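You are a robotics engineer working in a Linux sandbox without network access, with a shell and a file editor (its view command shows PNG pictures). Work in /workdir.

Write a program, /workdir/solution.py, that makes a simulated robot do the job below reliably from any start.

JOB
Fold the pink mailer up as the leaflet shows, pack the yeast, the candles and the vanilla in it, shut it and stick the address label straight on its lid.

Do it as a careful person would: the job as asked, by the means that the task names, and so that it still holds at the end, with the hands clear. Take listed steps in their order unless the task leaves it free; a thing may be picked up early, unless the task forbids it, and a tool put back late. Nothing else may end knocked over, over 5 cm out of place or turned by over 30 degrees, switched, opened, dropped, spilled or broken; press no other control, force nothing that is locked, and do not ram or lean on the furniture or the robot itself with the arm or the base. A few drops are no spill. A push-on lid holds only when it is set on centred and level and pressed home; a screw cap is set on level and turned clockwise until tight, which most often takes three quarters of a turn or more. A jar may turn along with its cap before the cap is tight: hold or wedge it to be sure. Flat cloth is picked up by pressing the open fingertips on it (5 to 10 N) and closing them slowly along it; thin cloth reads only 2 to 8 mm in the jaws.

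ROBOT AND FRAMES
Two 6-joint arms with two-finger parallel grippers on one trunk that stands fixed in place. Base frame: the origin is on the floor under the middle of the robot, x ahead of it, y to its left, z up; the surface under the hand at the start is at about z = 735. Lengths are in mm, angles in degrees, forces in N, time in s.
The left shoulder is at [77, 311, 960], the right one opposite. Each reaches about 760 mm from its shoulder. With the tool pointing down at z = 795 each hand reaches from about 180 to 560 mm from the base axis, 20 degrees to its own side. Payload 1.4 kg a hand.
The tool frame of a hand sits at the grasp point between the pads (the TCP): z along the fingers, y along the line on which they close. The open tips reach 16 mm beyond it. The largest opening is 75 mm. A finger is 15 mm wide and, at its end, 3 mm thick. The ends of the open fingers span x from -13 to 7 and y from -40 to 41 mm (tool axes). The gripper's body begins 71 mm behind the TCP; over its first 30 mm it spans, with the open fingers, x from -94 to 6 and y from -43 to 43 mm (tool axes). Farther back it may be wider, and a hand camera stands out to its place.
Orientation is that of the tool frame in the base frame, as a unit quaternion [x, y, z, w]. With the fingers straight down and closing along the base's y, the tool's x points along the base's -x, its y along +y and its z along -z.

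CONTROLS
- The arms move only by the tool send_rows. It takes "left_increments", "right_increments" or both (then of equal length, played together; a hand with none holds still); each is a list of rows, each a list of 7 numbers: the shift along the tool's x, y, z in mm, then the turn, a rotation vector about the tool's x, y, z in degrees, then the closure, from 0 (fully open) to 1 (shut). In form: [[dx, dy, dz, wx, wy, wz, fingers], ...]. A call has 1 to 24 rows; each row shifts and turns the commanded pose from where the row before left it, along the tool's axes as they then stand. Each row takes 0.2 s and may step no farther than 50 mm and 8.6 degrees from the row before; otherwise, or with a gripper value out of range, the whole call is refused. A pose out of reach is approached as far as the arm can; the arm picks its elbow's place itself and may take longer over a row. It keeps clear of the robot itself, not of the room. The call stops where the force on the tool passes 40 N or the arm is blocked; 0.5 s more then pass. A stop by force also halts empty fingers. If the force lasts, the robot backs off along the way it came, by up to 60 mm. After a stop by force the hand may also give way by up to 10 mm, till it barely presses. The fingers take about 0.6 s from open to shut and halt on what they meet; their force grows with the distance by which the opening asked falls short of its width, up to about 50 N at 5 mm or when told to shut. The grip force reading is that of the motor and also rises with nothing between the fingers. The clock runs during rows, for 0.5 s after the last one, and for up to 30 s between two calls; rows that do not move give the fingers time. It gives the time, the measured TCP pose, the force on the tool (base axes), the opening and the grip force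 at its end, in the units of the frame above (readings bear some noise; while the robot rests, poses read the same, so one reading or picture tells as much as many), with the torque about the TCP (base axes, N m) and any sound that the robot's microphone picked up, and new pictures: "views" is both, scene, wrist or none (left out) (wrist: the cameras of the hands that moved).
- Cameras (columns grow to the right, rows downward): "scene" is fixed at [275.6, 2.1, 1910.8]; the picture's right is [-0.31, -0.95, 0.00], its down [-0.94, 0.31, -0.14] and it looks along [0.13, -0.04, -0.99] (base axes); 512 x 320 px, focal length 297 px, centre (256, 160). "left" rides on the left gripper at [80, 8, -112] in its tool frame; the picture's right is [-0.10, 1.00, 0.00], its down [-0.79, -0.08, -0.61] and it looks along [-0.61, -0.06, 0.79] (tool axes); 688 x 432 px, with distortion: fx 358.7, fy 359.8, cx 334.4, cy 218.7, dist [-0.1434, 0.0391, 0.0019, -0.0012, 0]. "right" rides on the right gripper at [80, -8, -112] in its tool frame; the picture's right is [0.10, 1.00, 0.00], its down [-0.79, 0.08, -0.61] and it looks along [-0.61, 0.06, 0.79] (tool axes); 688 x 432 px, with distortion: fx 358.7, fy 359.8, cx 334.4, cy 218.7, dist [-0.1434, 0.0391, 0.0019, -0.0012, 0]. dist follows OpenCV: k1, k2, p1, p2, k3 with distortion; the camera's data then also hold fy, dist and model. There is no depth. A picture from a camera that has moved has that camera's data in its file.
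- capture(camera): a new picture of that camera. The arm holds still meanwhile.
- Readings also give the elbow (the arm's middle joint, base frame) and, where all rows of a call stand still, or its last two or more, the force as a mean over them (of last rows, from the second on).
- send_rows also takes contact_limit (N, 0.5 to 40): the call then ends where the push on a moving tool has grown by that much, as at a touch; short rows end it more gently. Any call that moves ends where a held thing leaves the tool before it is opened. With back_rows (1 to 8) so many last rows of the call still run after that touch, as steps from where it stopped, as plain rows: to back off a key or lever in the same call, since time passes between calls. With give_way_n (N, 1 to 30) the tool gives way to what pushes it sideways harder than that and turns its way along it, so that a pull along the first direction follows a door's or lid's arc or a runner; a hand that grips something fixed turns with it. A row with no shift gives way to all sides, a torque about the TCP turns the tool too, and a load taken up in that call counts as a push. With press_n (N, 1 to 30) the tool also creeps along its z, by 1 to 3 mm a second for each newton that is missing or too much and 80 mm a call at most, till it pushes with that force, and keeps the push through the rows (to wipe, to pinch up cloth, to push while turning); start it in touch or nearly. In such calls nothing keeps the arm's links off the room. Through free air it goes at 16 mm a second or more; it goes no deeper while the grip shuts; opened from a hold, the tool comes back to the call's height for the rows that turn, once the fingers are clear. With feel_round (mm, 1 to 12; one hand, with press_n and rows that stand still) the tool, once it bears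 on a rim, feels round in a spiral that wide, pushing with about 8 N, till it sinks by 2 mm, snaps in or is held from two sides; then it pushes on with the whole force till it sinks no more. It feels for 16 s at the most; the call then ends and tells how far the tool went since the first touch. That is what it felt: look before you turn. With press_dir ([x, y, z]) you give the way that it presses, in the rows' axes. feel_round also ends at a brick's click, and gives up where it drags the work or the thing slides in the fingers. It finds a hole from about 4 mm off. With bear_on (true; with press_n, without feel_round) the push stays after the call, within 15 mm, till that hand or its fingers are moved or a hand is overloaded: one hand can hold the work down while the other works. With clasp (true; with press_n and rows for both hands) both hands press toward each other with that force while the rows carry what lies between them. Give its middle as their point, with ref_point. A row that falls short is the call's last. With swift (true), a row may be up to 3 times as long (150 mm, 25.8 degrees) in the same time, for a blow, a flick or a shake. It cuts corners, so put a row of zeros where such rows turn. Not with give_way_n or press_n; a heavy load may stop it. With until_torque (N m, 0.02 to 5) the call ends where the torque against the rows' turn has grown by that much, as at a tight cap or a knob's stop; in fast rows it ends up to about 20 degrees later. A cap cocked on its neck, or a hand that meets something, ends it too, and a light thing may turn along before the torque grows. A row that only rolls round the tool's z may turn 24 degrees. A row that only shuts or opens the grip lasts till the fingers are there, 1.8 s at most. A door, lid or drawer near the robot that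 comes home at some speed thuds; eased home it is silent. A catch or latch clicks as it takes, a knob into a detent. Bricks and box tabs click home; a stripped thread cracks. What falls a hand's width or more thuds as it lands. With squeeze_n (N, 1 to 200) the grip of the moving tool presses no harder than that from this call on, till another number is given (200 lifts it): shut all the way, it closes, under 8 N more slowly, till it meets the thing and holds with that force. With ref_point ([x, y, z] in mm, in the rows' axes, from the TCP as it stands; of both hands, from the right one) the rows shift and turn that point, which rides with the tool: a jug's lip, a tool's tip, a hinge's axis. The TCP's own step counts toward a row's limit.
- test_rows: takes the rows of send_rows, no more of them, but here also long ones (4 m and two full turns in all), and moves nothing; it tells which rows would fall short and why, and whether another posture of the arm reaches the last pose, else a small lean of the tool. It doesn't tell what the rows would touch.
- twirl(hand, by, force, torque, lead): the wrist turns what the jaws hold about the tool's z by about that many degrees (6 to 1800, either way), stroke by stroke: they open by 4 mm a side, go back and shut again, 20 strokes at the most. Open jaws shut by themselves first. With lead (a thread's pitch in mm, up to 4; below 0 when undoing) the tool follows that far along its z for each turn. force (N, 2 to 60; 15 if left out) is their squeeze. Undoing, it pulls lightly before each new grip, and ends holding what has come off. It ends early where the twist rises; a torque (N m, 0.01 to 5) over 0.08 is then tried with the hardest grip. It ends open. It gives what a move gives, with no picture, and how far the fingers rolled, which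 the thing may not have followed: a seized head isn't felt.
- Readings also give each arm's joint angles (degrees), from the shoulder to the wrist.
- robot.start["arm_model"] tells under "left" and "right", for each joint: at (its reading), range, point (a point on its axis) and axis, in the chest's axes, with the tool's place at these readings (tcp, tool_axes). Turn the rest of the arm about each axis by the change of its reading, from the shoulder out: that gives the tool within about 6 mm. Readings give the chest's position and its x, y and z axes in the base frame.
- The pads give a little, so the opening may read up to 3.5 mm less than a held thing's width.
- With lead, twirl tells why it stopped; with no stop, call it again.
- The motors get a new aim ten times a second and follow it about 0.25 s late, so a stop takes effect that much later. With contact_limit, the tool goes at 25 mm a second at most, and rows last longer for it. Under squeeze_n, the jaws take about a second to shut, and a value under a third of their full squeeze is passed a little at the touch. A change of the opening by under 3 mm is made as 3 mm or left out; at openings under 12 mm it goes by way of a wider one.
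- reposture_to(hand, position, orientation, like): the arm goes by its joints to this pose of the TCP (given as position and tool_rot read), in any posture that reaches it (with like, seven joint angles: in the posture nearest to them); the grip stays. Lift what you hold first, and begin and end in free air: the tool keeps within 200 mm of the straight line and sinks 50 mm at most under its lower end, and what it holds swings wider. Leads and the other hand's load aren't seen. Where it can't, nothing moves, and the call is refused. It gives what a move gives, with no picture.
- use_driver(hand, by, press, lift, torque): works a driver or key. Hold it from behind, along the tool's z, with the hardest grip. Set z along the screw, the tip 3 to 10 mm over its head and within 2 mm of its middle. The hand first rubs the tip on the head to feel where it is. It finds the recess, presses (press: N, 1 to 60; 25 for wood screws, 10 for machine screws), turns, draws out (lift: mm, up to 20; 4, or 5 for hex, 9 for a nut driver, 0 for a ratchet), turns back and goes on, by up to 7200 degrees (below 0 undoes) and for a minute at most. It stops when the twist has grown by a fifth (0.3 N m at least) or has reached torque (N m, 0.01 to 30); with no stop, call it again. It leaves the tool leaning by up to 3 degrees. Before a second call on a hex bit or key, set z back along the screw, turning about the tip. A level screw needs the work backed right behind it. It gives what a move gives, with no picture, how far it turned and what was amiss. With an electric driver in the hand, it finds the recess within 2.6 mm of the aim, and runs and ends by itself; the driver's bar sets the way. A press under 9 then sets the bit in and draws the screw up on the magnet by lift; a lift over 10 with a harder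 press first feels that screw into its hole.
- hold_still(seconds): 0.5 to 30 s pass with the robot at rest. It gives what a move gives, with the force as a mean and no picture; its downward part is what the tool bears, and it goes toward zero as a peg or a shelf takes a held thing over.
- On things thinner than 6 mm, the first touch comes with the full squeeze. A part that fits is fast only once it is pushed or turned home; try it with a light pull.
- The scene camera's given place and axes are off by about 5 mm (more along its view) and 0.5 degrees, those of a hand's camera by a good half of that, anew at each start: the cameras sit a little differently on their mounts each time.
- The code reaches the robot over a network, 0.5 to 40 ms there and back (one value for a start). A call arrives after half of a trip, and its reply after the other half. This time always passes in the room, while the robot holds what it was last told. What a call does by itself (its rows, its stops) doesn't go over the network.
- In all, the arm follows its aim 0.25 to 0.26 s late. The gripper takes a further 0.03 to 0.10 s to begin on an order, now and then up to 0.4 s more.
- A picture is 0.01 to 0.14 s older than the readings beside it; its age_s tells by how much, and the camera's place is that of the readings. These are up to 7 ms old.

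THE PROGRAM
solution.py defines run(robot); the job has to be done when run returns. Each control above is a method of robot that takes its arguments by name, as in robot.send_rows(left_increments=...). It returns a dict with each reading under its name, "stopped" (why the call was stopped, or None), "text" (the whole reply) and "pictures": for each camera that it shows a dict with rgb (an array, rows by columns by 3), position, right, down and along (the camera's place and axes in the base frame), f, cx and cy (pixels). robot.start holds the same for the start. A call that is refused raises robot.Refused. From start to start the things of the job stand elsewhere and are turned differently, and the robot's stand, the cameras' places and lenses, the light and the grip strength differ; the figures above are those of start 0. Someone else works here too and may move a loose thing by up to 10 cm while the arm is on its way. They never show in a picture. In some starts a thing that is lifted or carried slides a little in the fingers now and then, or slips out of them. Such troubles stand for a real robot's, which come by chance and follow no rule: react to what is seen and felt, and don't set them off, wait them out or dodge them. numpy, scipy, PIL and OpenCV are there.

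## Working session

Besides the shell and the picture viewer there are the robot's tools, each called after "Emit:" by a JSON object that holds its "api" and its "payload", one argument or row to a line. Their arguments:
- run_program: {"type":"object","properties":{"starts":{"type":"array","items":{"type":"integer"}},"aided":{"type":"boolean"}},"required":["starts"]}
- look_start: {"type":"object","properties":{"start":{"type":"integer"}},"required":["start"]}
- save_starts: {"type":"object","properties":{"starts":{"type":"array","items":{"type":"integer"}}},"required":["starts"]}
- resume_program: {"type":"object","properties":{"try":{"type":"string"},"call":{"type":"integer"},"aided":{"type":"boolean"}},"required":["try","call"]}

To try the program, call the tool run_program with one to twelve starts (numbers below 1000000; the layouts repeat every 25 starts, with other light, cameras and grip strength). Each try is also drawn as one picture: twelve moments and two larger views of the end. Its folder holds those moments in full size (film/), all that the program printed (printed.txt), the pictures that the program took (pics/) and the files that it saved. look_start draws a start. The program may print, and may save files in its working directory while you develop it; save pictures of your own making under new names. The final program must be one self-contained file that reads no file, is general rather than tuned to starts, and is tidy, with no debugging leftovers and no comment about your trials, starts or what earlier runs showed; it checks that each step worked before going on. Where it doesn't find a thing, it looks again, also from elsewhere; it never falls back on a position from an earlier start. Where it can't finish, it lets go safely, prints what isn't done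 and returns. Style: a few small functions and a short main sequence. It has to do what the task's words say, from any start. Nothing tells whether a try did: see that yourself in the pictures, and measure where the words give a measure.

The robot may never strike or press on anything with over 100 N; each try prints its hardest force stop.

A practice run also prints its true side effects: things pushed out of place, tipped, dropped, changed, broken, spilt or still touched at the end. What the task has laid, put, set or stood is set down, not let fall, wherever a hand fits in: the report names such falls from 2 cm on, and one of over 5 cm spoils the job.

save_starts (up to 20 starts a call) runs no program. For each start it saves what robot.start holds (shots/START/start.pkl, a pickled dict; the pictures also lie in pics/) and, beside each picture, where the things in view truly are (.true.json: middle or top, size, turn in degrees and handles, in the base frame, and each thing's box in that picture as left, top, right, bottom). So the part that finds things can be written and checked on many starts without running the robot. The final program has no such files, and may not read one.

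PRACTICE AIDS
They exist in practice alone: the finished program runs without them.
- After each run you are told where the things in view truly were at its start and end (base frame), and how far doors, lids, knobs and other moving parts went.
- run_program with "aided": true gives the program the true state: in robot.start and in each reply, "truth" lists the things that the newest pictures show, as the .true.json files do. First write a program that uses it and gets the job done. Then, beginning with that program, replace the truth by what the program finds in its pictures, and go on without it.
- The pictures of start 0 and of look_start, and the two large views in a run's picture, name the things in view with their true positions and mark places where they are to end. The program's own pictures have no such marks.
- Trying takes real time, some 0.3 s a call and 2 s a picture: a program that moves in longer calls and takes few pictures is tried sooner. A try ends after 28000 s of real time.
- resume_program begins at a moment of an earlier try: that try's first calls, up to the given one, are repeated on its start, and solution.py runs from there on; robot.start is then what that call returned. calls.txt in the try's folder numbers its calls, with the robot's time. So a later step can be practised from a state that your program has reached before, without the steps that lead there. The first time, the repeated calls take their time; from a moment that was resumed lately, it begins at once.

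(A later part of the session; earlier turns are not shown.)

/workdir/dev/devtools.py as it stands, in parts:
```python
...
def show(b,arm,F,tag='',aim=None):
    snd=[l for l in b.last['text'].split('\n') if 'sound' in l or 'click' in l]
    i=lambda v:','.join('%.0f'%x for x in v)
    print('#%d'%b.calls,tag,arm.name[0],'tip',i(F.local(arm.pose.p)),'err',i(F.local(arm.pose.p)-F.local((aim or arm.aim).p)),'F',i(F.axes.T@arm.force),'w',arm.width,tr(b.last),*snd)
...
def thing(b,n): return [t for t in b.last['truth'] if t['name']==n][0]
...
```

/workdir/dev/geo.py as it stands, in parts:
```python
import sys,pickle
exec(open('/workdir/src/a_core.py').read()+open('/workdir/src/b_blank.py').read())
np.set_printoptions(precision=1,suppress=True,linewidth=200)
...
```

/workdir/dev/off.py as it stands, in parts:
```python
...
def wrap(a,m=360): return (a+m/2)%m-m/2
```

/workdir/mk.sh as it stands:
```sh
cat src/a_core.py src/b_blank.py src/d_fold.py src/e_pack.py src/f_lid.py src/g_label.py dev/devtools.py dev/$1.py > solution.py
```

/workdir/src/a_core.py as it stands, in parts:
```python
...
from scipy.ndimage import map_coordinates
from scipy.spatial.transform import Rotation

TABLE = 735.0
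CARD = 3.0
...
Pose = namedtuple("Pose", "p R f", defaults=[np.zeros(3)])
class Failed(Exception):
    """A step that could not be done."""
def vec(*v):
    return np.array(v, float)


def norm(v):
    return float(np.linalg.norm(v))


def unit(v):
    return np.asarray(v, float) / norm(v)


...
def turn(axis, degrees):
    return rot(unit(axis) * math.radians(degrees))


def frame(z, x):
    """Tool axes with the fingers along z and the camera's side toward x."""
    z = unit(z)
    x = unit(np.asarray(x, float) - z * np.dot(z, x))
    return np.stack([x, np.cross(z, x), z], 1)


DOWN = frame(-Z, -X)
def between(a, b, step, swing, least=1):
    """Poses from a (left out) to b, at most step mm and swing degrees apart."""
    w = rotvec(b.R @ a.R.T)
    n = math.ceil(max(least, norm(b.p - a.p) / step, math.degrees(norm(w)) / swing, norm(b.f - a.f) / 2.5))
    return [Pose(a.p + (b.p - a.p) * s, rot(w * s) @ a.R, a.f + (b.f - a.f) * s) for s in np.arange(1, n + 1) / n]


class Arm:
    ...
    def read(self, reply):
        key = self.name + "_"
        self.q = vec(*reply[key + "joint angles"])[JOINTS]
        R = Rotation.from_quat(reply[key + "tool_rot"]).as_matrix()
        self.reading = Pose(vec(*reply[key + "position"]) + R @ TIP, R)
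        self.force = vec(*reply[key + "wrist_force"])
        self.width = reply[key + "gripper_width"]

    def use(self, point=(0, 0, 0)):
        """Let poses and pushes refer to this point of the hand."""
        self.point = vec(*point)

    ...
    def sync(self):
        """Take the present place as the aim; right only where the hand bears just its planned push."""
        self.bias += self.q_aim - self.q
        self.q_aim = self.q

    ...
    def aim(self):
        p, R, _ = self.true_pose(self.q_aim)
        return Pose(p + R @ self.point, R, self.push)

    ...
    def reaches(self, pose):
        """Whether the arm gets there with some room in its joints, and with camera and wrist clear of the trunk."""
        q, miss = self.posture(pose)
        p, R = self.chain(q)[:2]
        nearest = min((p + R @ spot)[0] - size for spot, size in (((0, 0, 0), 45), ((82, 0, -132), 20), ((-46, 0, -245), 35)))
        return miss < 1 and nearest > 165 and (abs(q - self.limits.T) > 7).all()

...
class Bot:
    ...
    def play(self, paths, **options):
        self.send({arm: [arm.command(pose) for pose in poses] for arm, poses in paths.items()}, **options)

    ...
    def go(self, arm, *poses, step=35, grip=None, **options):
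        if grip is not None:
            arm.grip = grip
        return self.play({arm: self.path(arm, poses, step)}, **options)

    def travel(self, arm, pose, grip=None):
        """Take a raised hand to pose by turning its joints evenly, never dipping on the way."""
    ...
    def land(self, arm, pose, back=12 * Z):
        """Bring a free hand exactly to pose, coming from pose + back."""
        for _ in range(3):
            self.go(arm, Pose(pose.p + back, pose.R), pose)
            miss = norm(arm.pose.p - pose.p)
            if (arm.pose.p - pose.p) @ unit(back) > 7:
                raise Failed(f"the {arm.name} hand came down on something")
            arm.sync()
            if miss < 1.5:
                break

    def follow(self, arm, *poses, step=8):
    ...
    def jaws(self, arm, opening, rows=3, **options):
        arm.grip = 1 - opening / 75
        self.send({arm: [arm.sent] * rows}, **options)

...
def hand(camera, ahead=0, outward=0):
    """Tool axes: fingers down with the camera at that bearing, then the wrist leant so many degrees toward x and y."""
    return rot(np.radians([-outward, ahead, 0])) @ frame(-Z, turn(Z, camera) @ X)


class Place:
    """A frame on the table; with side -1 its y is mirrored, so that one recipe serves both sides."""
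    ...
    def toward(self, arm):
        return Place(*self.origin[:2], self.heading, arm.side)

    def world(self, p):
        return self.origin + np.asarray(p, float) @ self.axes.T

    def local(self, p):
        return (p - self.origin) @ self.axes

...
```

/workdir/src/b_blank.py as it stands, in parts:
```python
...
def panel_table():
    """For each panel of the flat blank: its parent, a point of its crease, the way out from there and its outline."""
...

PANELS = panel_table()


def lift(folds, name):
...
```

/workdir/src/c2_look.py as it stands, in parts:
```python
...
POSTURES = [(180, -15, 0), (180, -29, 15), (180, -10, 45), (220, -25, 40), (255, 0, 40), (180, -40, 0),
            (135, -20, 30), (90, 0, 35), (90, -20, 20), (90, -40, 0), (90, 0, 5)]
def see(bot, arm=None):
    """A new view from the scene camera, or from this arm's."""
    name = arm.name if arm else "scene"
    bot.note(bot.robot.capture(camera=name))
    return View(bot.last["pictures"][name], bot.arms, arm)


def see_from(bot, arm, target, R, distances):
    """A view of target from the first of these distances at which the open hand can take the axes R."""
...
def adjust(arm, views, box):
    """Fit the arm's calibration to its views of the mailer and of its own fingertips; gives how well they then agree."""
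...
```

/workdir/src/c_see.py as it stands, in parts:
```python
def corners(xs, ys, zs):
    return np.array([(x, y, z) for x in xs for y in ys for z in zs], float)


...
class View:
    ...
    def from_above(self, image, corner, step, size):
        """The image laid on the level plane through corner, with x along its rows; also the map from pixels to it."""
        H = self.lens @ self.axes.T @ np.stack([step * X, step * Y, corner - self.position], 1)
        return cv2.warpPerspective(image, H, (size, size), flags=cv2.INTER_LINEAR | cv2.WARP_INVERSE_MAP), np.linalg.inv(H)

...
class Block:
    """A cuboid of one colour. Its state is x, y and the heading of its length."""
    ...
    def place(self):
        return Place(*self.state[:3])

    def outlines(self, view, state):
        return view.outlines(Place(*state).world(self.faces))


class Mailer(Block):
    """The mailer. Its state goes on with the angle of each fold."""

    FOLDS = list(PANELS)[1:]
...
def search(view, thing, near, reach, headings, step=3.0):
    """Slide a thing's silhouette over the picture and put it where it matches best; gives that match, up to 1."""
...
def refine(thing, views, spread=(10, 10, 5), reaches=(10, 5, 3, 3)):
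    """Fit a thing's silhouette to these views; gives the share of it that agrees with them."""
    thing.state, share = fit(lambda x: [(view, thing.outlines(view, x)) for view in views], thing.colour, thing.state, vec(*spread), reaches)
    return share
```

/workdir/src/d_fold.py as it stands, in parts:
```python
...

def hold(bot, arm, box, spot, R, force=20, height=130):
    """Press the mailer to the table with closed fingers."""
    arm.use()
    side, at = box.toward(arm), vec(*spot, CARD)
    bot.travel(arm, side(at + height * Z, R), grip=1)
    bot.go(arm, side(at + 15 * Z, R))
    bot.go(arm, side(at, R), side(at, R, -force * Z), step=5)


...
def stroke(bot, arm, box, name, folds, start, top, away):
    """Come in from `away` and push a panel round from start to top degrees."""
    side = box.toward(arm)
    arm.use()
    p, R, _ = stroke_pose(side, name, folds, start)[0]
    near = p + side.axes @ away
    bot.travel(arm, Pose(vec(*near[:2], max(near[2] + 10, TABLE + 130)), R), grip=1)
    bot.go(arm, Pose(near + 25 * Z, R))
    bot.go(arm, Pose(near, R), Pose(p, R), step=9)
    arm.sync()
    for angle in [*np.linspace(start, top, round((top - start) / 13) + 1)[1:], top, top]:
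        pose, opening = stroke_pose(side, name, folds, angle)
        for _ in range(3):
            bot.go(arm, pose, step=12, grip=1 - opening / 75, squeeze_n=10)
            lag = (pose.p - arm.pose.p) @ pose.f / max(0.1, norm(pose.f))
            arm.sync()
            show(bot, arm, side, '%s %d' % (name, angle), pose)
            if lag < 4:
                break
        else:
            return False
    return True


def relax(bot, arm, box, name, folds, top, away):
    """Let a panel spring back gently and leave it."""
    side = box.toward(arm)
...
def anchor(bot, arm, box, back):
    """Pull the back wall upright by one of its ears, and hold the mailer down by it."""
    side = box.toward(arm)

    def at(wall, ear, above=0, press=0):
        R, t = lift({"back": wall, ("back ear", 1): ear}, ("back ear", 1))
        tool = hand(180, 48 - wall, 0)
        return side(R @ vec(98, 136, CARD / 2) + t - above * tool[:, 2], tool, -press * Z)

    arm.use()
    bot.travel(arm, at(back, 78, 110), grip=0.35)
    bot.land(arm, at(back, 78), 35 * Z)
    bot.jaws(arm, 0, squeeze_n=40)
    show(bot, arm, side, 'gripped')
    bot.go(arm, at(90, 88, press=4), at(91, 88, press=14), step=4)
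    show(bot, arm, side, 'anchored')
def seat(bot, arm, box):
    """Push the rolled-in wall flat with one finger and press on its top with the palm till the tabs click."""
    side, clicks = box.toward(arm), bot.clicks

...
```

```bash
cd /workdir; ls runs/038_start17 runs/027_start17; for r in 022 025 026 027 037 038 059 064 065 073; do echo "## $r"; f=$(ls runs/${r}_start17/*.py 2>/dev/null | head -1); [ -n "$f" ] && sed -n '/^def run/,$p' $f; done; cut -c1-150 runs/038_start17/log.txt | head -50
```

```text
runs/027_start17:
calls.txt
film
film.png
log.txt
printed.txt
solution.py
state.pkl

runs/038_start17:
calls.txt
film
film.png
log.txt
printed.txt
solution.py
state.pkl
## 022
def run(robot):
    b=devbot(robot,17,resume='020_start17'); L,R=b.arms
    pinch_test(b,R,mail(b).toward(R),(61.5,114),(1,0),65.5,hand((0,1),(0,0)),52,20,23,dip=2.5)
    if (ang(b,'B') or 0)<6: return
    park(b,R)
    hold(b,L,mail(b),(5,10),hand((0,1),(-20,15)))
    raise_back(b,mail(b),ang(b,'B'),90,2)
## 025
def run(robot):
    b=devbot(robot,17); L,R=b.arms
    def rowsto(poses):
        a=Pose(R.reading.p-R.reading.R@TIP,R.reading.R); out=[]
        for c in poses:
            c=Pose(c.p-c.R@TIP,c.R); out.append([*map(float,a.R.T@(c.p-a.p)),*map(float,np.degrees(rotvec(a.R.T@c.R))),0]); a=c
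        return out
    first=True
    for z in(690,740,800,900):
      for Rr in((90,0,0),(90,0,20),(90,-20,25),(180,-25,0),(180,-45,0)):
        o=[]
        for y in(-250,-100,0,100):
            s=Place(0,0,0,-1); xs=np.arange(420,185,-10)
            r=robot.test_rows(right_increments=rowsto([s((x,-y,z-TABLE),hand(*Rr)) for x in xs]))
            t=r['text']
            if first and 'short' in t: print(t[:600]); first=False
            m=re.findall(r'row (\d+): ([^;]*);',t)
            m=[(int(i),w) for i,w in m if int(i)>1]
            o.append('%d%s'%(xs[m[0][0]-1],'B' if 'body' in m[0][1] else m[0][1][:14]) if m else '-')
        print(z,Rr,*o)
## 026
def run(robot):
    b=devbot(robot,17,resume='024_start17'); L,R=b.arms
    park(b,L)
    crease(b,R,mail(b),(-61.5,60),(-1,0),69,hand(90,0,18),41,20)
    rise(b,R); show(b,R,mail(b))
    hold(b,L,mail(b),(32,30),hand(90,0,35))
    M=mail(b)
    stroke(b,R,M,'front',{},12,138,vec(-20,0,0)); b.wait(5); relax(b,R,M,'front',{},138,vec(-15,0,20))
    rise(b,R); rise(b,L)
    hold(b,L,mail(b),(-5,150),hand(180,0,40))
    M=mail(b)
    stroke(b,R,M,'back',{},35,136,vec(0,45,6)); b.wait(5); relax(b,R,M,'back',{},136,vec(0,60,20))
## 027
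def run(robot):
    b=devbot(robot,17,resume='026_start17'); L,R=b.arms
    p,Rr,_=R.aim; b.go(R,Pose(p+30*Z,turn(Y,-20)@Rr),grip=0,squeeze_n=200); rise(b,R); R.use(); show(b,R,mail(b))
    hold(b,L,mail(b),(32,30),hand(90,0,35))
    M=mail(b)
    stroke(b,R,M,'front',{},12,138,vec(-20,0,0)); b.wait(5); relax(b,R,M,'front',{},138,vec(-15,0,20))
    rise(b,R); rise(b,L)
    hold(b,L,mail(b),(-5,150),hand(180,0,40))
    M=mail(b)
    stroke(b,R,M,'back',{},35,136,vec(0,45,6)); b.wait(5); relax(b,R,M,'back',{},136,vec(0,60,20))
## 037
def run(robot):
    b=devbot(robot,17,resume='027_start17'); L,R=b.arms
    L.bias*=0; R.bias*=0
    hold(b,L,mail(b),(32,30),hand(90,0,35))
    M=mail(b)
    stroke(b,R,M,'front',{},12,153,vec(-20,0,0)); b.wait(5); relax(b,R,M,'front',{},153,vec(-15,0,20))
    rise(b,R); rise(b,L)
    hold(b,L,mail(b),(-5,150),hand(180,0,40))
    M=mail(b)
    stroke(b,R,M,'back',{},40,136,vec(3,40,0)); b.wait(5); relax(b,R,M,'back',{},136,vec(0,60,20))
    F={'back':72}
    for a,h in((L,R),(R,L)):
        rise(b,L,200); rise(b,R,200); b.travel(a,Pose(vec(400,a.side*260,930),DOWN))
        hold(b,h,mail(b),(0,10),hand(90,0,30),height=170); M=mail(b)
        stroke(b,a,M,'back ear',F,-15,145,vec(5,45,35)); b.wait(4); relax(b,a,M,'back ear',F,145,vec(0,30,40)); rise(b,a)
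    anchor(b,R,mail(b),66); rise(b,L)
    turn_ear(b,L,mail(b))
    M=mail(b)
    if not stroke(b,L,M,'side',{},14,270,vec(0,25,0)): return
    b.jaws(L,0,squeeze_n=25); show(b,L,M,'pinch')
    b.wait(2); show(b,L,M,'pinch')
    L.bias*=0
    b.jaws(L,40,squeeze_n=200); show(b,L,M,'open'); b.wait(2); show(b,L,M,'open')
## 038
def run(robot):
    b=devbot(robot,17,resume='027_start17'); L,R=b.arms
    L.bias*=0; R.bias*=0
    hold(b,L,mail(b),(32,30),hand(90,0,35))
    M=mail(b)
    stroke(b,R,M,'front',{},12,150,vec(-20,0,0)); b.wait(5); relax(b,R,M,'front',{},150,vec(-15,0,20))
    rise(b,R); rise(b,L)
    hold(b,L,mail(b),(-5,150),hand(180,0,40))
    M=mail(b)
    stroke(b,R,M,'back',{},40,136,vec(3,40,0)); b.wait(5); relax(b,R,M,'back',{},136,vec(0,60,20))
    F={'back':69}
    for a,h in((L,R),(R,L)):
        rise(b,L,200); rise(b,R,200); b.travel(a,Pose(vec(400,a.side*260,930),DOWN))
        hold(b,h,mail(b),(0,22),hand(90,0,30),height=170); M=mail(b)
        stroke(b,a,M,'back ear',F,-15,157,vec(5,45,35)); b.wait(4); relax(b,a,M,'back ear',F,157,vec(0,30,40)); rise(b,a)
    anchor(b,R,mail(b),66); rise(b,L)
    turn_ear(b,L,mail(b))
    M=mail(b)
    if not stroke(b,L,M,'side',{},14,270,vec(0,25,0)): return
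    b.jaws(L,0,squeeze_n=25); show(b,L,M,'pinch')
    b.wait(2); show(b,L,M,'pinch')
    L.bias*=0
    b.jaws(L,40,squeeze_n=200); show(b,L,M,'open'); b.wait(2); show(b,L,M,'open')
## 059
def run(robot):
    b=devbot(robot,17,resume='058_start17'); L,R=b.arms
    T={n:thing(b,n) for n in('yeast','candles','vanilla')}; M=mail(b)
    park(b,R)
    for n,y,w,tilt,spot in(('yeast',50,50,23,-6),('candles',-54,42,-23,-5),('vanilla',-4,46,0,-3)):
        t=T[n]; C=Place(*t['centre'][:2],t['yaw']%180-90)
        print(take(b,L,C,hand(180,-35,0),spot,w),L.width)
        stow(b,L,M,y,w,tilt); inbox(b); M=mail(b)
    rise(b,L,260); b.travel(L,Pose(vec(400,300,980),hand(120,-20,20)))
    clamp(b,R,M)
    bend_flap(b,L,mail(b))
    pinch_flap(b,L,mail(b)); b.wait(3); show(b,L,M,'end'); inbox(b)
## 064
def run(robot):
    b=devbot(robot,17,resume='061_start17'); L,R=b.arms; QUIET.append(1)
    side=mail(b)
    def at(flap, lid, out=0, pull=0):
        R, t = lift({**UPRIGHT, "lid": lid, "flap": flap}, "flap")
        along = turn(Z, 245) @ X
        return side(R @ (vec(286, 58, CARD / 2) - out * along) + t, R @ frame(along, -X), pull * turn(Y, -lid) @ X)
    L.bias*=0
    b.go(L,at(96,-24),step=8); show(b,L,side); b.jaws(L,30,squeeze_n=200); b.go(L,at(96,-24,60),step=15); show(b,L,side)
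    pinch_flap(b,L,mail(b)); b.wait(3); show(b,L,side,'end'); b.wait(20); show(b,L,side,'end')
## 065
def run(robot):
    b=devbot(robot,17,resume='064_start17'); L,R=b.arms; QUIET.append(1)
    M=mail(b)
    b.go(L,Pose(L.aim.p+vec(0,150,0),L.aim.R))
    fold_wing(b,L,M)
    let_go(b,R,45,50); b.travel(R,M.toward(R)((-20,200,160),hand(180,-10,45))); show(b,R,M,'off')
    b.travel(L,M((-40,170,150),hand(180,-10,45)))
    clamp(b,L,mail(b))
    fold_wing(b,R,mail(b))
    let_go(b,L,45,50); show(b,R,M,'off')
## 073
def run(robot):
    b=devbot(robot,17,resume='070_start17'); L,R=b.arms; QUIET.append(1)
    P=Place(432,-404,-8)
    swing_box(b,R,mail(b)); show(b,R,mail(b),'swung')
    take_label(b,R,P)
    b.robot.capture(camera='right')
    M=mail(b); T=Place(*M.world((0,-20,0))[:2],M.heading if M.heading>15 else 30)
    b.travel(R,peeled(T,120,72)); lab(b,R,T,'over')
    b.travel(L,Pose(T.world((20,130,110)),turn(Z,T.heading)@hand(90,0,35)),grip=0); b.robot.capture(camera='left'); b.robot.capture(camera='right')
resume 157.9 157.9
#73 front 24 r tip -126,60,15 err 0,-0,1 F -1,0,-1 w 0.0 M416,-37,736 y2 t0 B=39 F=23
#74 front 37 r tip -122,61,24 err -4,1,-2 F -4,1,-2 w 0.0 M416,-37,736 y2 t0 B=39 F=32
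#75 front 49 r tip -113,63,33 err -5,3,-3 F -6,1,-0 w 0.0 M418,-37,736 y2 t0 B=39 F=41
#76 front 49 r tip -111,63,34 err -4,3,-2 F -7,1,2 w 0.0 M418,-37,736 y2 t0 B=39 F=43
#77 front 49 r tip -111,63,34 err -3,3,-2 F -7,3,1 w 0.0 M418,-37,736 y2 t0 B=39 F=43
#78 front 62 r tip -94,63,45 err 1,3,2 F -7,4,3 w 0.0 M421,-37,736 y3 t0 B=39 F=57
#79 front 74 r tip -69,57,51 err 13,-3,4 F -5,2,-0 w 0.0 M421,-37,736 y3 t0 B=39 F=81
#80 front 87 r tip -65,57,52 err 4,-3,2 F -4,1,0 w 0.0 M421,-37,736 y3 t0 B=39 F=84
#81 front 99 r tip -56,57,52 err 3,-3,2 F -5,1,0 w 0.0 M421,-37,736 y3 t0 B=39 F=96
#82 front 112 r tip -46,56,51 err 1,-4,3 F -6,1,1 w 0.0 M421,-37,736 y3 t0 B=39 F=106
#83 front 124 r tip -35,59,44 err 3,-1,0 F -6,0,2 w 0.0 M421,-37,736 y3 t0 B=39 F=122
#84 front 137 r tip -27,60,37 err 1,-0,-1 F -5,0,3 w 0.0 M421,-37,736 y3 t0 B=39 F=135
#85 front 150 r tip -23,60,34 err -3,-0,4 F -6,-1,11 w 0.0 M421,-37,736 y3 t0 B=39 F=141 eLF=-11 eRF=-11
#86 front 150 r tip -21,60,32 err -1,-0,2 F -7,0,12 w 0.0 M421,-37,736 y3 t0 B=39 F=144 eLF=-18 eRF=-18
#87 front 150 r tip -21,60,30 err -1,-0,-0 F -8,0,14 w 0.0 M421,-37,736 y3 t0 B=39 F=146 eLF=-25 eRF=-25
#88 front 150 r tip -20,60,30 err 0,-0,-1 F -5,-1,14 w 0.0 M421,-37,736 y3 t0 B=39 F=147 eLF=-28 eRF=-28
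#91 front left r tip -97,59,68 err -1,-1,1 F 1,-0,-2 w 0.0 M421,-37,736 y3 t0 B=39 F=87 eLF=-14 eRF=-14
#100 back 53 r tip 180,60,164 err -5,-0,1 F 5,-1,-1 w 0.0 M421,-37,737 y3 t0 F=87 Li=21 eLF=-14
#101 back 67 r tip 140,58,193 err -1,-2,-3 F 5,-1,-1 w 0.0 M421,-37,737 y3 t0 B=36 F=87 Li=21 eLF=-14
#102 back 81 r tip 87,62,209 err 1,2,-1 F 3,-0,-1 w 0.0 M421,-37,737 y3 t0 B=36 F=87 Li=21 eLF=-14
#103 back 94 r tip 30,60,205 err -3,0,-3 F 1,1,-0 w 0.0 M421,-37,737 y3 t0 B=36 F=87 Li=21 eLF=-14
#104 back 108 r tip -14,60,195 err 2,0,-0 F 2,0,0 w 0.0 M421,-37,737 y3 t0 B=36 F=87 Li=21 eLF=-14 eRF=-14
#105 back 122 r tip -60,62,171 err 1,2,0 F 1,1,0 w 0.0 M421,-37,737 y3 t0 B=36 F=87 Li=21 eLF=-14 eRF=-14
#106 back 136 r tip -97,60,133 err 1,0,-3 F 0,-0,1 w 0.0 M421,-37,737 y3 t0 B=36 F=87 Li=21 eLF=-14 eRF=-14
#107 back 136 r tip -101,62,134 err -3,2,-2 F 0,-0,-1 w 0.0 M421,-37,737 y3 t0 B=36 F=87 Li=21 eLF=-14 eRF=-14
#108 back 136 r tip -94,58,139 err 3,-2,3 F 1,1,0 w 0.0 M421,-37,737 y3 t0 B=36 F=87 Li=21 eLF=-14 eRF=-14
#109 back 136 r tip -99,60,136 err -2,-0,-0 F 0,0,1 w 0.0 M421,-37,737 y3 t0 B=36 F=87 Li=21 eLF=-14 eRF=-14
#112 back left r tip 147,121,214 err 1,1,1 F -0,-1,0 w 0.0 M421,-37,737 y3 t0 B=36 F=87 Li=21 eLF=-14
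#122 back ear -1 l tip 67,128,20 err -14,-12,-5 F 2,-0,-2 w 0.0 M421,-37,736 y3 t0 B=30 F=87 Li=21 eRF=-14
#123 back ear 11 l tip 69,139,31 err -1,-0,2 F 2,-0,-1 w 0.0 M421,-37,736 y3 t0 B=30 F=87 Li=21 eRF=-14
#124 back ear 24 l tip 57,136,36 err -3,-1,3 F 2,0,-2 w 0.0 M421,-37,736 y3 t0 B=30 F=87 Li=21 eLF=-14 eRF=-14
#125 back ear 37 l tip 51,130,38 err -0,-3,1 F 3,0,-1 w 0.0 M421,-37,736 y3 t0 B=30 F=87 Li=21 eLF=-14 eRF=-14
#126 back ear 51 l tip 45,125,39 err 1,-1,0 F 2,-0,-2 w 0.0 M421,-37,736 y3 t0 B=30 F=87 Li=21 eLF=-14 eRF=-14
#127 back ear 64 l tip 41,118,44 err 3,-0,3 F 3,-0,-1 w 0.0 M421,-37,736 y3 t0 B=30 F=87 Li=21 eLF=-14 eRF=-14
#128 back ear 77 l tip 36,110,42 err 2,1,-0 F 1,-1,-1 w 0.0 M421,-37,736 y3 t0 B=30 F=87 Li=21 eLF=-14 eRF=-14
#129 back ear 90 l tip 36,100,45 err 3,0,2 F 1,-1,-2 w 0.0 M421,-37,736 y3 t0 B=30 F=87 Li=21 eLF=-14 eRF=-14
#130 back ear 104 l tip 35,91,44 err 3,1,1 F 2,-0,-1 w 0.0 M421,-37,736 y3 t0 B=30 F=87 Li=21 eLF=-14 eRF=-14
#131 back ear 117 l tip 37,80,44 err 3,1,1 F 1,-0,-1 w 0.0 M421,-37,736 y3 t0 B=30 F=87 Li=21 eLF=-14 eRF=-14
#132 back ear 130 l tip 42,73,42 err 3,3,2 F 1,0,2 w 0.0 M421,-37,736 y3 t0 B=30 F=87 Li=21 eLF=-14 eRF=-14
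#133 back ear 143 l tip 47,63,39 err 3,1,0 F -1,1,1 w 0.0 M421,-37,736 y3 t0 B=30 F=87 eLF=-14 eRF=-14
#134 back ear 157 l tip 52,58,34 err -0,2,-1 F -1,2,1 w 0.0 M421,-37,736 y3 t0 B=30 F=87 eLF=-14 eRF=-14
#135 back ear 157 l tip 53,54,35 err 1,-1,-1 F -1,0,1 w 0.0 M421,-37,736 y3 t0 B=30 F=87 eLF=-14 eRF=-14
#136 back ear 157 l tip 52,56,35 err -1,1,-1 F 1,-1,-2 w 0.0 M421,-37,736 y3 t0 B=30 F=87 eLF=-14 eRF=-14
#139 back ear left l tip 32,138,78 err -2,0,-5 F 2,-1,-1 w 0.0 M421,-37,736 y3 t0 B=30 F=87 Li=21 eLF=-14 eRF=-14
#150 back ear -1 r tip 74,136,18 err -7,-3,-7 F 3,0,-2 w 0.0 M421,-37,736 y3 t0 B=29 F=87 Ri=21 eLF=-14
#151 back ear 11 r tip 69,139,32 err -1,-1,3 F 3,1,-2 w 0.0 M421,-37,736 y3 t0 B=29 F=87 Ri=21 eLF=-14 eRF=-14
#152 back ear 24 r tip 58,135,34 err -1,-2,1 F 3,1,-2 w 0.0 M421,-37,736 y3 t0 B=29 F=87 Ri=21 eLF=-14 eRF=-14
#153 back ear 37 r tip 52,130,39 err 1,-3,3 F 3,2,-2 w 0.0 M421,-37,736 y3 t0 B=29 F=87 Ri=21 eLF=-14 eRF=-14
#154 back ear 51 r tip 43,126,40 err -0,-0,1 F 2,1,-1 w 0.0 M421,-37,736 y3 t0 B=29 F=87 Ri=21 eLF=-14 eRF=-14
```

```bash
cd /workdir; python3 - <<'E'
s=open('src/c_see.py').read()
s=s.replace('''    def outlines(self, view, state):
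        return view.outlines(Place(*state).world(self.faces))
''','''    def outlines(self, view, state):
        return view.outlines(Place(*state).world(self.faces))

    def footprint(self, state):
        shares = np.linspace(-0.5, 0.5, 7)
        return Place(*state).world(corners(shares * self.length, shares * self.width, (0,)))
''')
s=s.replace('''    def outlines(self, view, state):
        place, folds''','''    def footprint(self, state):
        return Place(*state[:3]).world(FLAT)

    def outlines(self, view, state):
        place, folds''')
open('src/c_see.py','w').write(s)
s=open('src/b_blank.py').read()
s=s.replace('''PANELS = panel_table()
''','''PANELS = panel_table()
FLAT = np.vstack([np.linspace((*a, 0), (*b, 0), 8) for *_, outline in PANELS.values() for a, b in zip(outline, outline[1:] + outline[:1])])
''')
open('src/b_blank.py','w').write(s)
s=open('src/a_core.py').read()
s=s.replace('from scipy.spatial.transform import Rotation','from scipy.spatial.distance import cdist\nfrom scipy.spatial.transform import Rotation')
s=s.replace('''def frame(z, x):''','''def wrap(angle, full=360):
    return (angle + full / 2) % full - full / 2


def frame(z, x):''')
open('src/a_core.py','w').write(s)

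s=open('src/c2_look.py').read()
s+='''

def calibrate(bot, box, postures):
    """Learn where each hand truly is by looking at the flat blank with it from several sides."""
    for arm in bot.arms:
        for _ in range(3):
            before, side = box.state.copy(), Place(0, 0, 0, arm.side)
            views = [see_from(bot, arm, box.place.world(40 * X), side(Z, hand(*posture)).R, (280, 250, 320)) for posture in postures]
            views = [view for view in views if view]
            withdraw(bot, arm)
            look(bot, box)
            if len(views) > 2 and norm(box.state - before) < 2 and adjust(arm, views, box) > 0.6:
                break
        else:
            raise Failed(f"the {arm.name} hand's camera did not show the blank where expected")


def rise(bot, arm, height=170):
    """Take the load off a hand and lift it straight up."""
    p, R, _ = arm.aim
    arm.bias *= 0
    bot.go(arm, Pose(p + 6 * Z, R), Pose(vec(p[0], p[1], max(p[2] + 10, TABLE + height)), R))


def withdraw(bot, arm):
    """Take a raised hand out of the scene camera's sight of the table."""
    arm.use()
    bot.travel(arm, Pose(vec(200, arm.side * 490, TABLE + 240), DOWN), grip=0)


def lookout(bot, arm, box):
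    """A view of the whole mailer from this hand's side."""
    side = box.place.toward(arm)
    return see_from(bot, arm, side.world((-10, 0, 30)), side(Z, hand(105, -10, 35)).R, (430, 390, 350))


def look(bot, box, *arms, **changed):
    """Find the mailer and its folds anew, with the scene camera and from the lookouts of these arms."""
    views = [view for view in [lookout(bot, arm, box) for arm in arms] if view] + [see(bot)]
    spread = [10, 10, 5] + [6 * (abs(angle) > 3) for angle in box.state[3:]]
    if refine(box, views, spread) < 0.6:
        search(views[-1], box, box.state[:2], 130, box.state[2] + np.arange(-48, 49, 4))
        if refine(box, views, spread) < 0.5:
            raise Failed("the mailer is not to be seen as it should be")
    return box.place
'''
open('src/c2_look.py','w').write(s)

s=open('src/d_fold.py').read()
s='\n\n'+s[s.index('def hold('):]
s=s.replace("    show(bot, arm, side, 'anchored')\ndef seat","    show(bot, arm, side, 'anchored')\n\n\ndef seat")
open('src/d_fold.py','w').write(s)
E
cat > src/d2_set.py <<'E'


class Table:
    """What lies on the table, and the place at which the mailer is folded."""

    def __init__(self):
        self.box = Mailer()
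        self.cartons = {"yeast": Block("yellow", 75, 50, 0, 20), "candles": Block("blue", 85, 42, 0, 18), "vanilla": Block("green", 66, 46, 0, 18)}
        self.label, self.feeder = Block("white", 85, 60, 75, 75), Block(None, 118, 120, 0, 75)
        self.edge, self.station = 0.0, np.zeros(3)

    def gap(self, thing, state):
        """How near a thing in this state would come to the others."""
        others = [other.footprint(other.state) for other in (self.box, self.feeder, *self.cartons.values()) if other is not thing]
        return cdist(thing.footprint(state), np.vstack(others)).min()


def front_edge(view):
    """The x at which the bright table top begins."""
    light, bare = (view.from_above(image, vec(100, -550, TABLE), 4, 240)[0][:, :80] for image in (view.light, view.free * (view.tints["pink"] < 0)))
    return 108 + 4 * ((light[:, 4:] - light[:, :-4]) * bare[:, 4:] * bare[:, :-4]).sum(0).argmax()


def spot(view, thing, near, reach, headings):
    """Whether a small thing shows within reach of near; if so its state is set."""
    before = thing.state
    if view and search(view, thing, near, reach, headings) + refine(thing, [view], reaches=(5, 3, 3)) > 1.2:
        return True
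    thing.state = before
    return False


def find(bot, thing, arm, headings):
    """Look for a small thing on this arm's side of the table: with the scene camera, then with the hand's."""
    withdraw(bot, arm)
    if spot(see(bot), thing, vec(480, arm.side * 280), 360, headings):
        return
    for y in (400, 200, 560, 0):
        target = vec(470, arm.side * y, TABLE)
        if spot(see_from(bot, arm, target, hand(180, -15, 0), (400, 360)), thing, target[:2], 250, headings):
            return
    raise Failed(f"nothing {thing.colour} is to be seen")


def survey(bot, table):
    """Find everything, and choose a place for the folding that is clear of the feeder."""
    for arm in bot.arms:
        withdraw(bot, arm)
    view = see(bot)
    table.edge = front_edge(view)
    search(view, table.box, vec(420, -50), 330, range(-180, 180, 6))
    look(bot, table.box)
    calibrate(bot, table.box, POSTURES[1::2])
    for carton in table.cartons.values():
        find(bot, carton, bot.left, range(-90, 90, 10))
    find(bot, table.label, bot.right, range(-70, 71, 10))
    table.feeder.state = np.r_[table.label.place.world(40 * X)[:2], table.label.state[2]]
    seen_off = np.mean([arm.cal[6:8] for arm in bot.arms], 0)
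    table.station = vec(min(372 + seen_off[0], table.edge + 160), np.clip(table.feeder.state[1] + 400, *(seen_off[1] + vec(-70, 15))), 0)


def route(table, goal):
    """States through which the flat blank gets to goal, keeping as clear as it can of other things and of the table's back."""
    start, shares = table.box.state[:3], np.linspace(0, 1, 13)[:, None]
    short = wrap(goal[2] - start[2])

    def cost(path):
        xs = np.array([table.box.footprint(state)[:, 0] for state in path])
        gaps = np.c_[[table.gap(table.box, state) for state in path], table.edge + 495 - xs.max(1), xs.min(1) - 130, xs.mean(1) - table.edge]
        return (np.maximum(30 - gaps, 0) ** 2).sum() + 3 * abs(np.diff(path, axis=0)).sum()

    return min((start + shares * np.r_[goal[:2] - start[:2], swing] + np.sin(np.pi * shares) * bend
                for swing in (short, short - math.copysign(360, short)) for bend in corners((0, -50, 50), (0, -50, 50), (0,))), key=cost)


def slide(bot, arms, path):
    """Move hands that press on the mailer so that it goes along path, then ease their sideways push."""
    spots = {arm: Place(*path[0]).local(arm.pose.p) for arm in arms}
    ways = {arm: np.zeros(3) for arm in arms}
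    for i in range(1, len(path) + 4):
        targets, state = {}, path[min(i, len(path) - 1)]
        for arm in arms:
            p, R, f = arm.aim
            to = np.r_[Place(*state).world(spots[arm])[:2], p[2]]
            if i < len(path):
                ways[arm] = (to - p) / max(8, norm(to - p))
            targets[arm] = Pose(to, R, f[2] * (Z - 0.35 * ways[arm]))
        if i >= len(path) and all(norm(targets[arm].p - arm.pose.p) < 3 for arm in arms):
            break
        rows = max(len(between(arm.aim, targets[arm], 12, 6)) for arm in arms)
        bot.play({arm: between(arm.aim, targets[arm], 12, 6, rows) for arm in arms})
        for arm in arms:
            arm.sync()
        show(bot, arms[-1], Place(0, 0, 0), 'slide', targets[arms[-1]])
    for arm in arms:
        arm.bias *= 0
    bot.play({arm: [Pose(*arm.aim[:2], arm.push * Z)] * 2 for arm in arms})


def bring_to_station(bot, table):
    """Drag the flat blank with both hands till it lies square at the folding place."""
    box = table.box
    for _ in range(9):
        look(bot, box)
        if norm(box.state[:2] - table.station[:2]) < 10 and abs(wrap(box.state[2])) < 2.5:
            return
        path = route(table, table.station)
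        path = path[abs(path[:, 2] - path[0, 2]) < 76]
        span = norm(path[-1, :2] - path[0, :2]) + 2 * abs(path[-1, 2] - path[0, 2])
        path = path[np.unique(np.linspace(0, len(path) - 1, int(span / 30) + 2).round().astype(int))]
        grips = Place(*path[0, :2], (path[0, 2] - path[-1, 2]) / 2)
        for arm in bot.arms:
            hold(bot, arm, grips, (0, 108), turn(Z, -arm.side * grips.heading) @ hand(150, -10, 15), force=10)
        slide(bot, bot.arms, path)
        box.state[:3] = path[-1]
        for arm in bot.arms:
            rise(bot, arm)
            withdraw(bot, arm)
    raise Failed("the blank could not be brought to the folding place")
E
cat > src/e_pack.py <<'E'


def grasp(place, lean):
    """The hand's pose on a carton that lies at place."""
    return place((-5 * lean / 35, 0, 7), hand(180, -lean, 0))


def way_to_take(arm, carton, leans):
    """The first of these leans with which the hand can come at the carton; its heading is turned to suit."""
    for lean in leans:
        for heading in wrap(carton.state[2], 180) + vec(0, 180):
            p, R, _ = grasp(Place(*carton.state[:2], heading), lean)
            if all(arm.reaches(Pose(p + offset, R)) for offset in (0 * Z, 50 * Z, -85 * R[:, 2])):
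                carton.state[2] = heading
                return lean


def take(bot, arm, carton, lean):
    """Look at a carton from close by, grip it gently across its width and lift it; gives whether that worked."""
    before = carton.state
    view = see_from(bot, arm, carton.place.world(10 * Z), grasp(carton.place, lean).R, (230,))
    if not spot(view, carton, before[:2], 30, before[2] + np.arange(-20, 21, 10)):
        return False
    cart(bot, carton, 'seen')
    pose = grasp(carton.place, lean)
    arm.grip = 1 - (carton.width + 18) / 75
    if not bot.land(arm, pose, 32 * Z):
        return False
    bot.jaws(arm, 0, rows=6, squeeze_n=8)
    bot.go(arm, Pose(pose.p + 12 * Z, pose.R), step=6)
    cart(bot, carton, 'lifted')
    if holds(arm, carton):
        bot.go(arm, Pose(pose.p + 36 * Z, pose.R), step=12)
    return holds(arm, carton)


def holds(arm, carton):
    return abs(arm.width + 1 - carton.width) < 5


def put(bot, arm, carton, pose, back):
    """Set the carton down, coming from pose + back, and leave the same way; gives whether it was still in the hand."""
    for away in (back, 10 * unit(back)):
        bot.go(arm, Pose(pose.p + away, pose.R), step=20)
        arm.sync()
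    bot.go(arm, pose, step=4)
    held = holds(arm, carton)
    bot.jaws(arm, carton.width + 6, squeeze_n=200)
    bot.go(arm, Pose(pose.p + 20 * unit(back), pose.R), step=8)
    bot.go(arm, Pose(pose.p + back, pose.R))
    cart(bot, carton, 'put')
    return held


def relook(bot, arm, carton):
    """Leave a carton that was missed or lost, and find it anew."""
    bot.jaws(arm, 75, squeeze_n=200)
    rise(bot, arm, 130)
    find(bot, carton, arm, range(-90, 90, 10))


def set_aside(bot, table, carton):
    """See to it that a carton lies beside the folding place, in a way that lets the leaning hand take it."""
    arm, y = bot.left, table.station[1]
    for _ in range(5):
        if carton.footprint(carton.state)[:, 1].min() > y + 290 and way_to_take(arm, carton, (35,)):
            return
        spots = corners(np.arange(max(table.edge + 65, table.station[0] + 5), table.edge + 420, 10), y + vec(325, 350, 375, 400), (0,))
        free = [state for state in spots if table.gap(carton, state) > 24 and arm.reaches(grasp(Place(*state), 35))]
        lean = way_to_take(arm, carton, (35, 20, 5, -10))
        if not free or lean is None:
            break
        goal = min(free, key=lambda state: state[0] + 3 * state[1])
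        pose = grasp(Place(*goal), lean)
        if take(bot, arm, carton, lean):
            bot.travel(arm, Pose(pose.p + 36 * Z, pose.R))
            if holds(arm, carton) and put(bot, arm, carton, pose, 36 * Z):
                carton.state = goal
                rise(bot, arm, 100)
                continue
        relook(bot, arm, carton)
    raise Failed(f"the {carton.colour} carton could not be moved aside")


def clear_station(bot, table):
    for carton in sorted(table.cartons.values(), key=lambda carton: -carton.state[1]):
        set_aside(bot, table, carton)
    withdraw(bot, bot.left)


def stow(bot, table, carton, y, tilt):
    """Put a carton into the box at y, with the hand leaning away from the side wall by tilt degrees."""
    arm, box, lean = bot.left, table.box.place, turn(X, tilt)
    edge = np.sign(tilt) * carton.width / 2 * Y
    pose = box(vec(3, y, CARD) - edge + lean @ (edge + 7 * Z), lean @ hand(180, -35, 0))
    back = 100 * box.axes @ lean @ Z
    low, high = (box((3, 215, z), hand(180, -35, 0)) for z in (45, 110))
    for _ in range(5):
        if not way_to_take(arm, carton, (35,)):
            set_aside(bot, table, carton)
        if take(bot, arm, carton, 35):
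            bot.travel(arm, low)
            if holds(arm, carton):
                bot.go(arm, high, Pose(pose.p + back, pose.R), step=25)
                held = holds(arm, carton) and put(bot, arm, carton, pose, back)
                bot.go(arm, high)
                if held:
                    return
        relook(bot, arm, carton)
    raise Failed(f"the {carton.colour} carton could not be put into the box")


def pack(bot, table):
    look(bot, table.box, *bot.arms)
    for name, y, tilt in (("yeast", 50, 23), ("candles", -54, -23), ("vanilla", -4, 0)):
        stow(bot, table, table.cartons[name], y, tilt)
E
python3 - <<'E'
s=open('/workdir/src/a_core.py').read()
s=s.replace('''        """Bring a free hand exactly to pose, coming from pose + back."""''','''        """Bring a free hand exactly to pose, coming from pose + back; gives False where it comes down on something."""''')
s=s.replace('''                raise Failed(f"the {arm.name} hand came down on something")
            arm.sync()
            if miss < 1.5:
                break
''','''                return False
            arm.sync()
            if miss < 1.5:
                break
        return True
''')
open('/workdir/src/a_core.py','w').write(s)
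E
```

```text
(no output)
```

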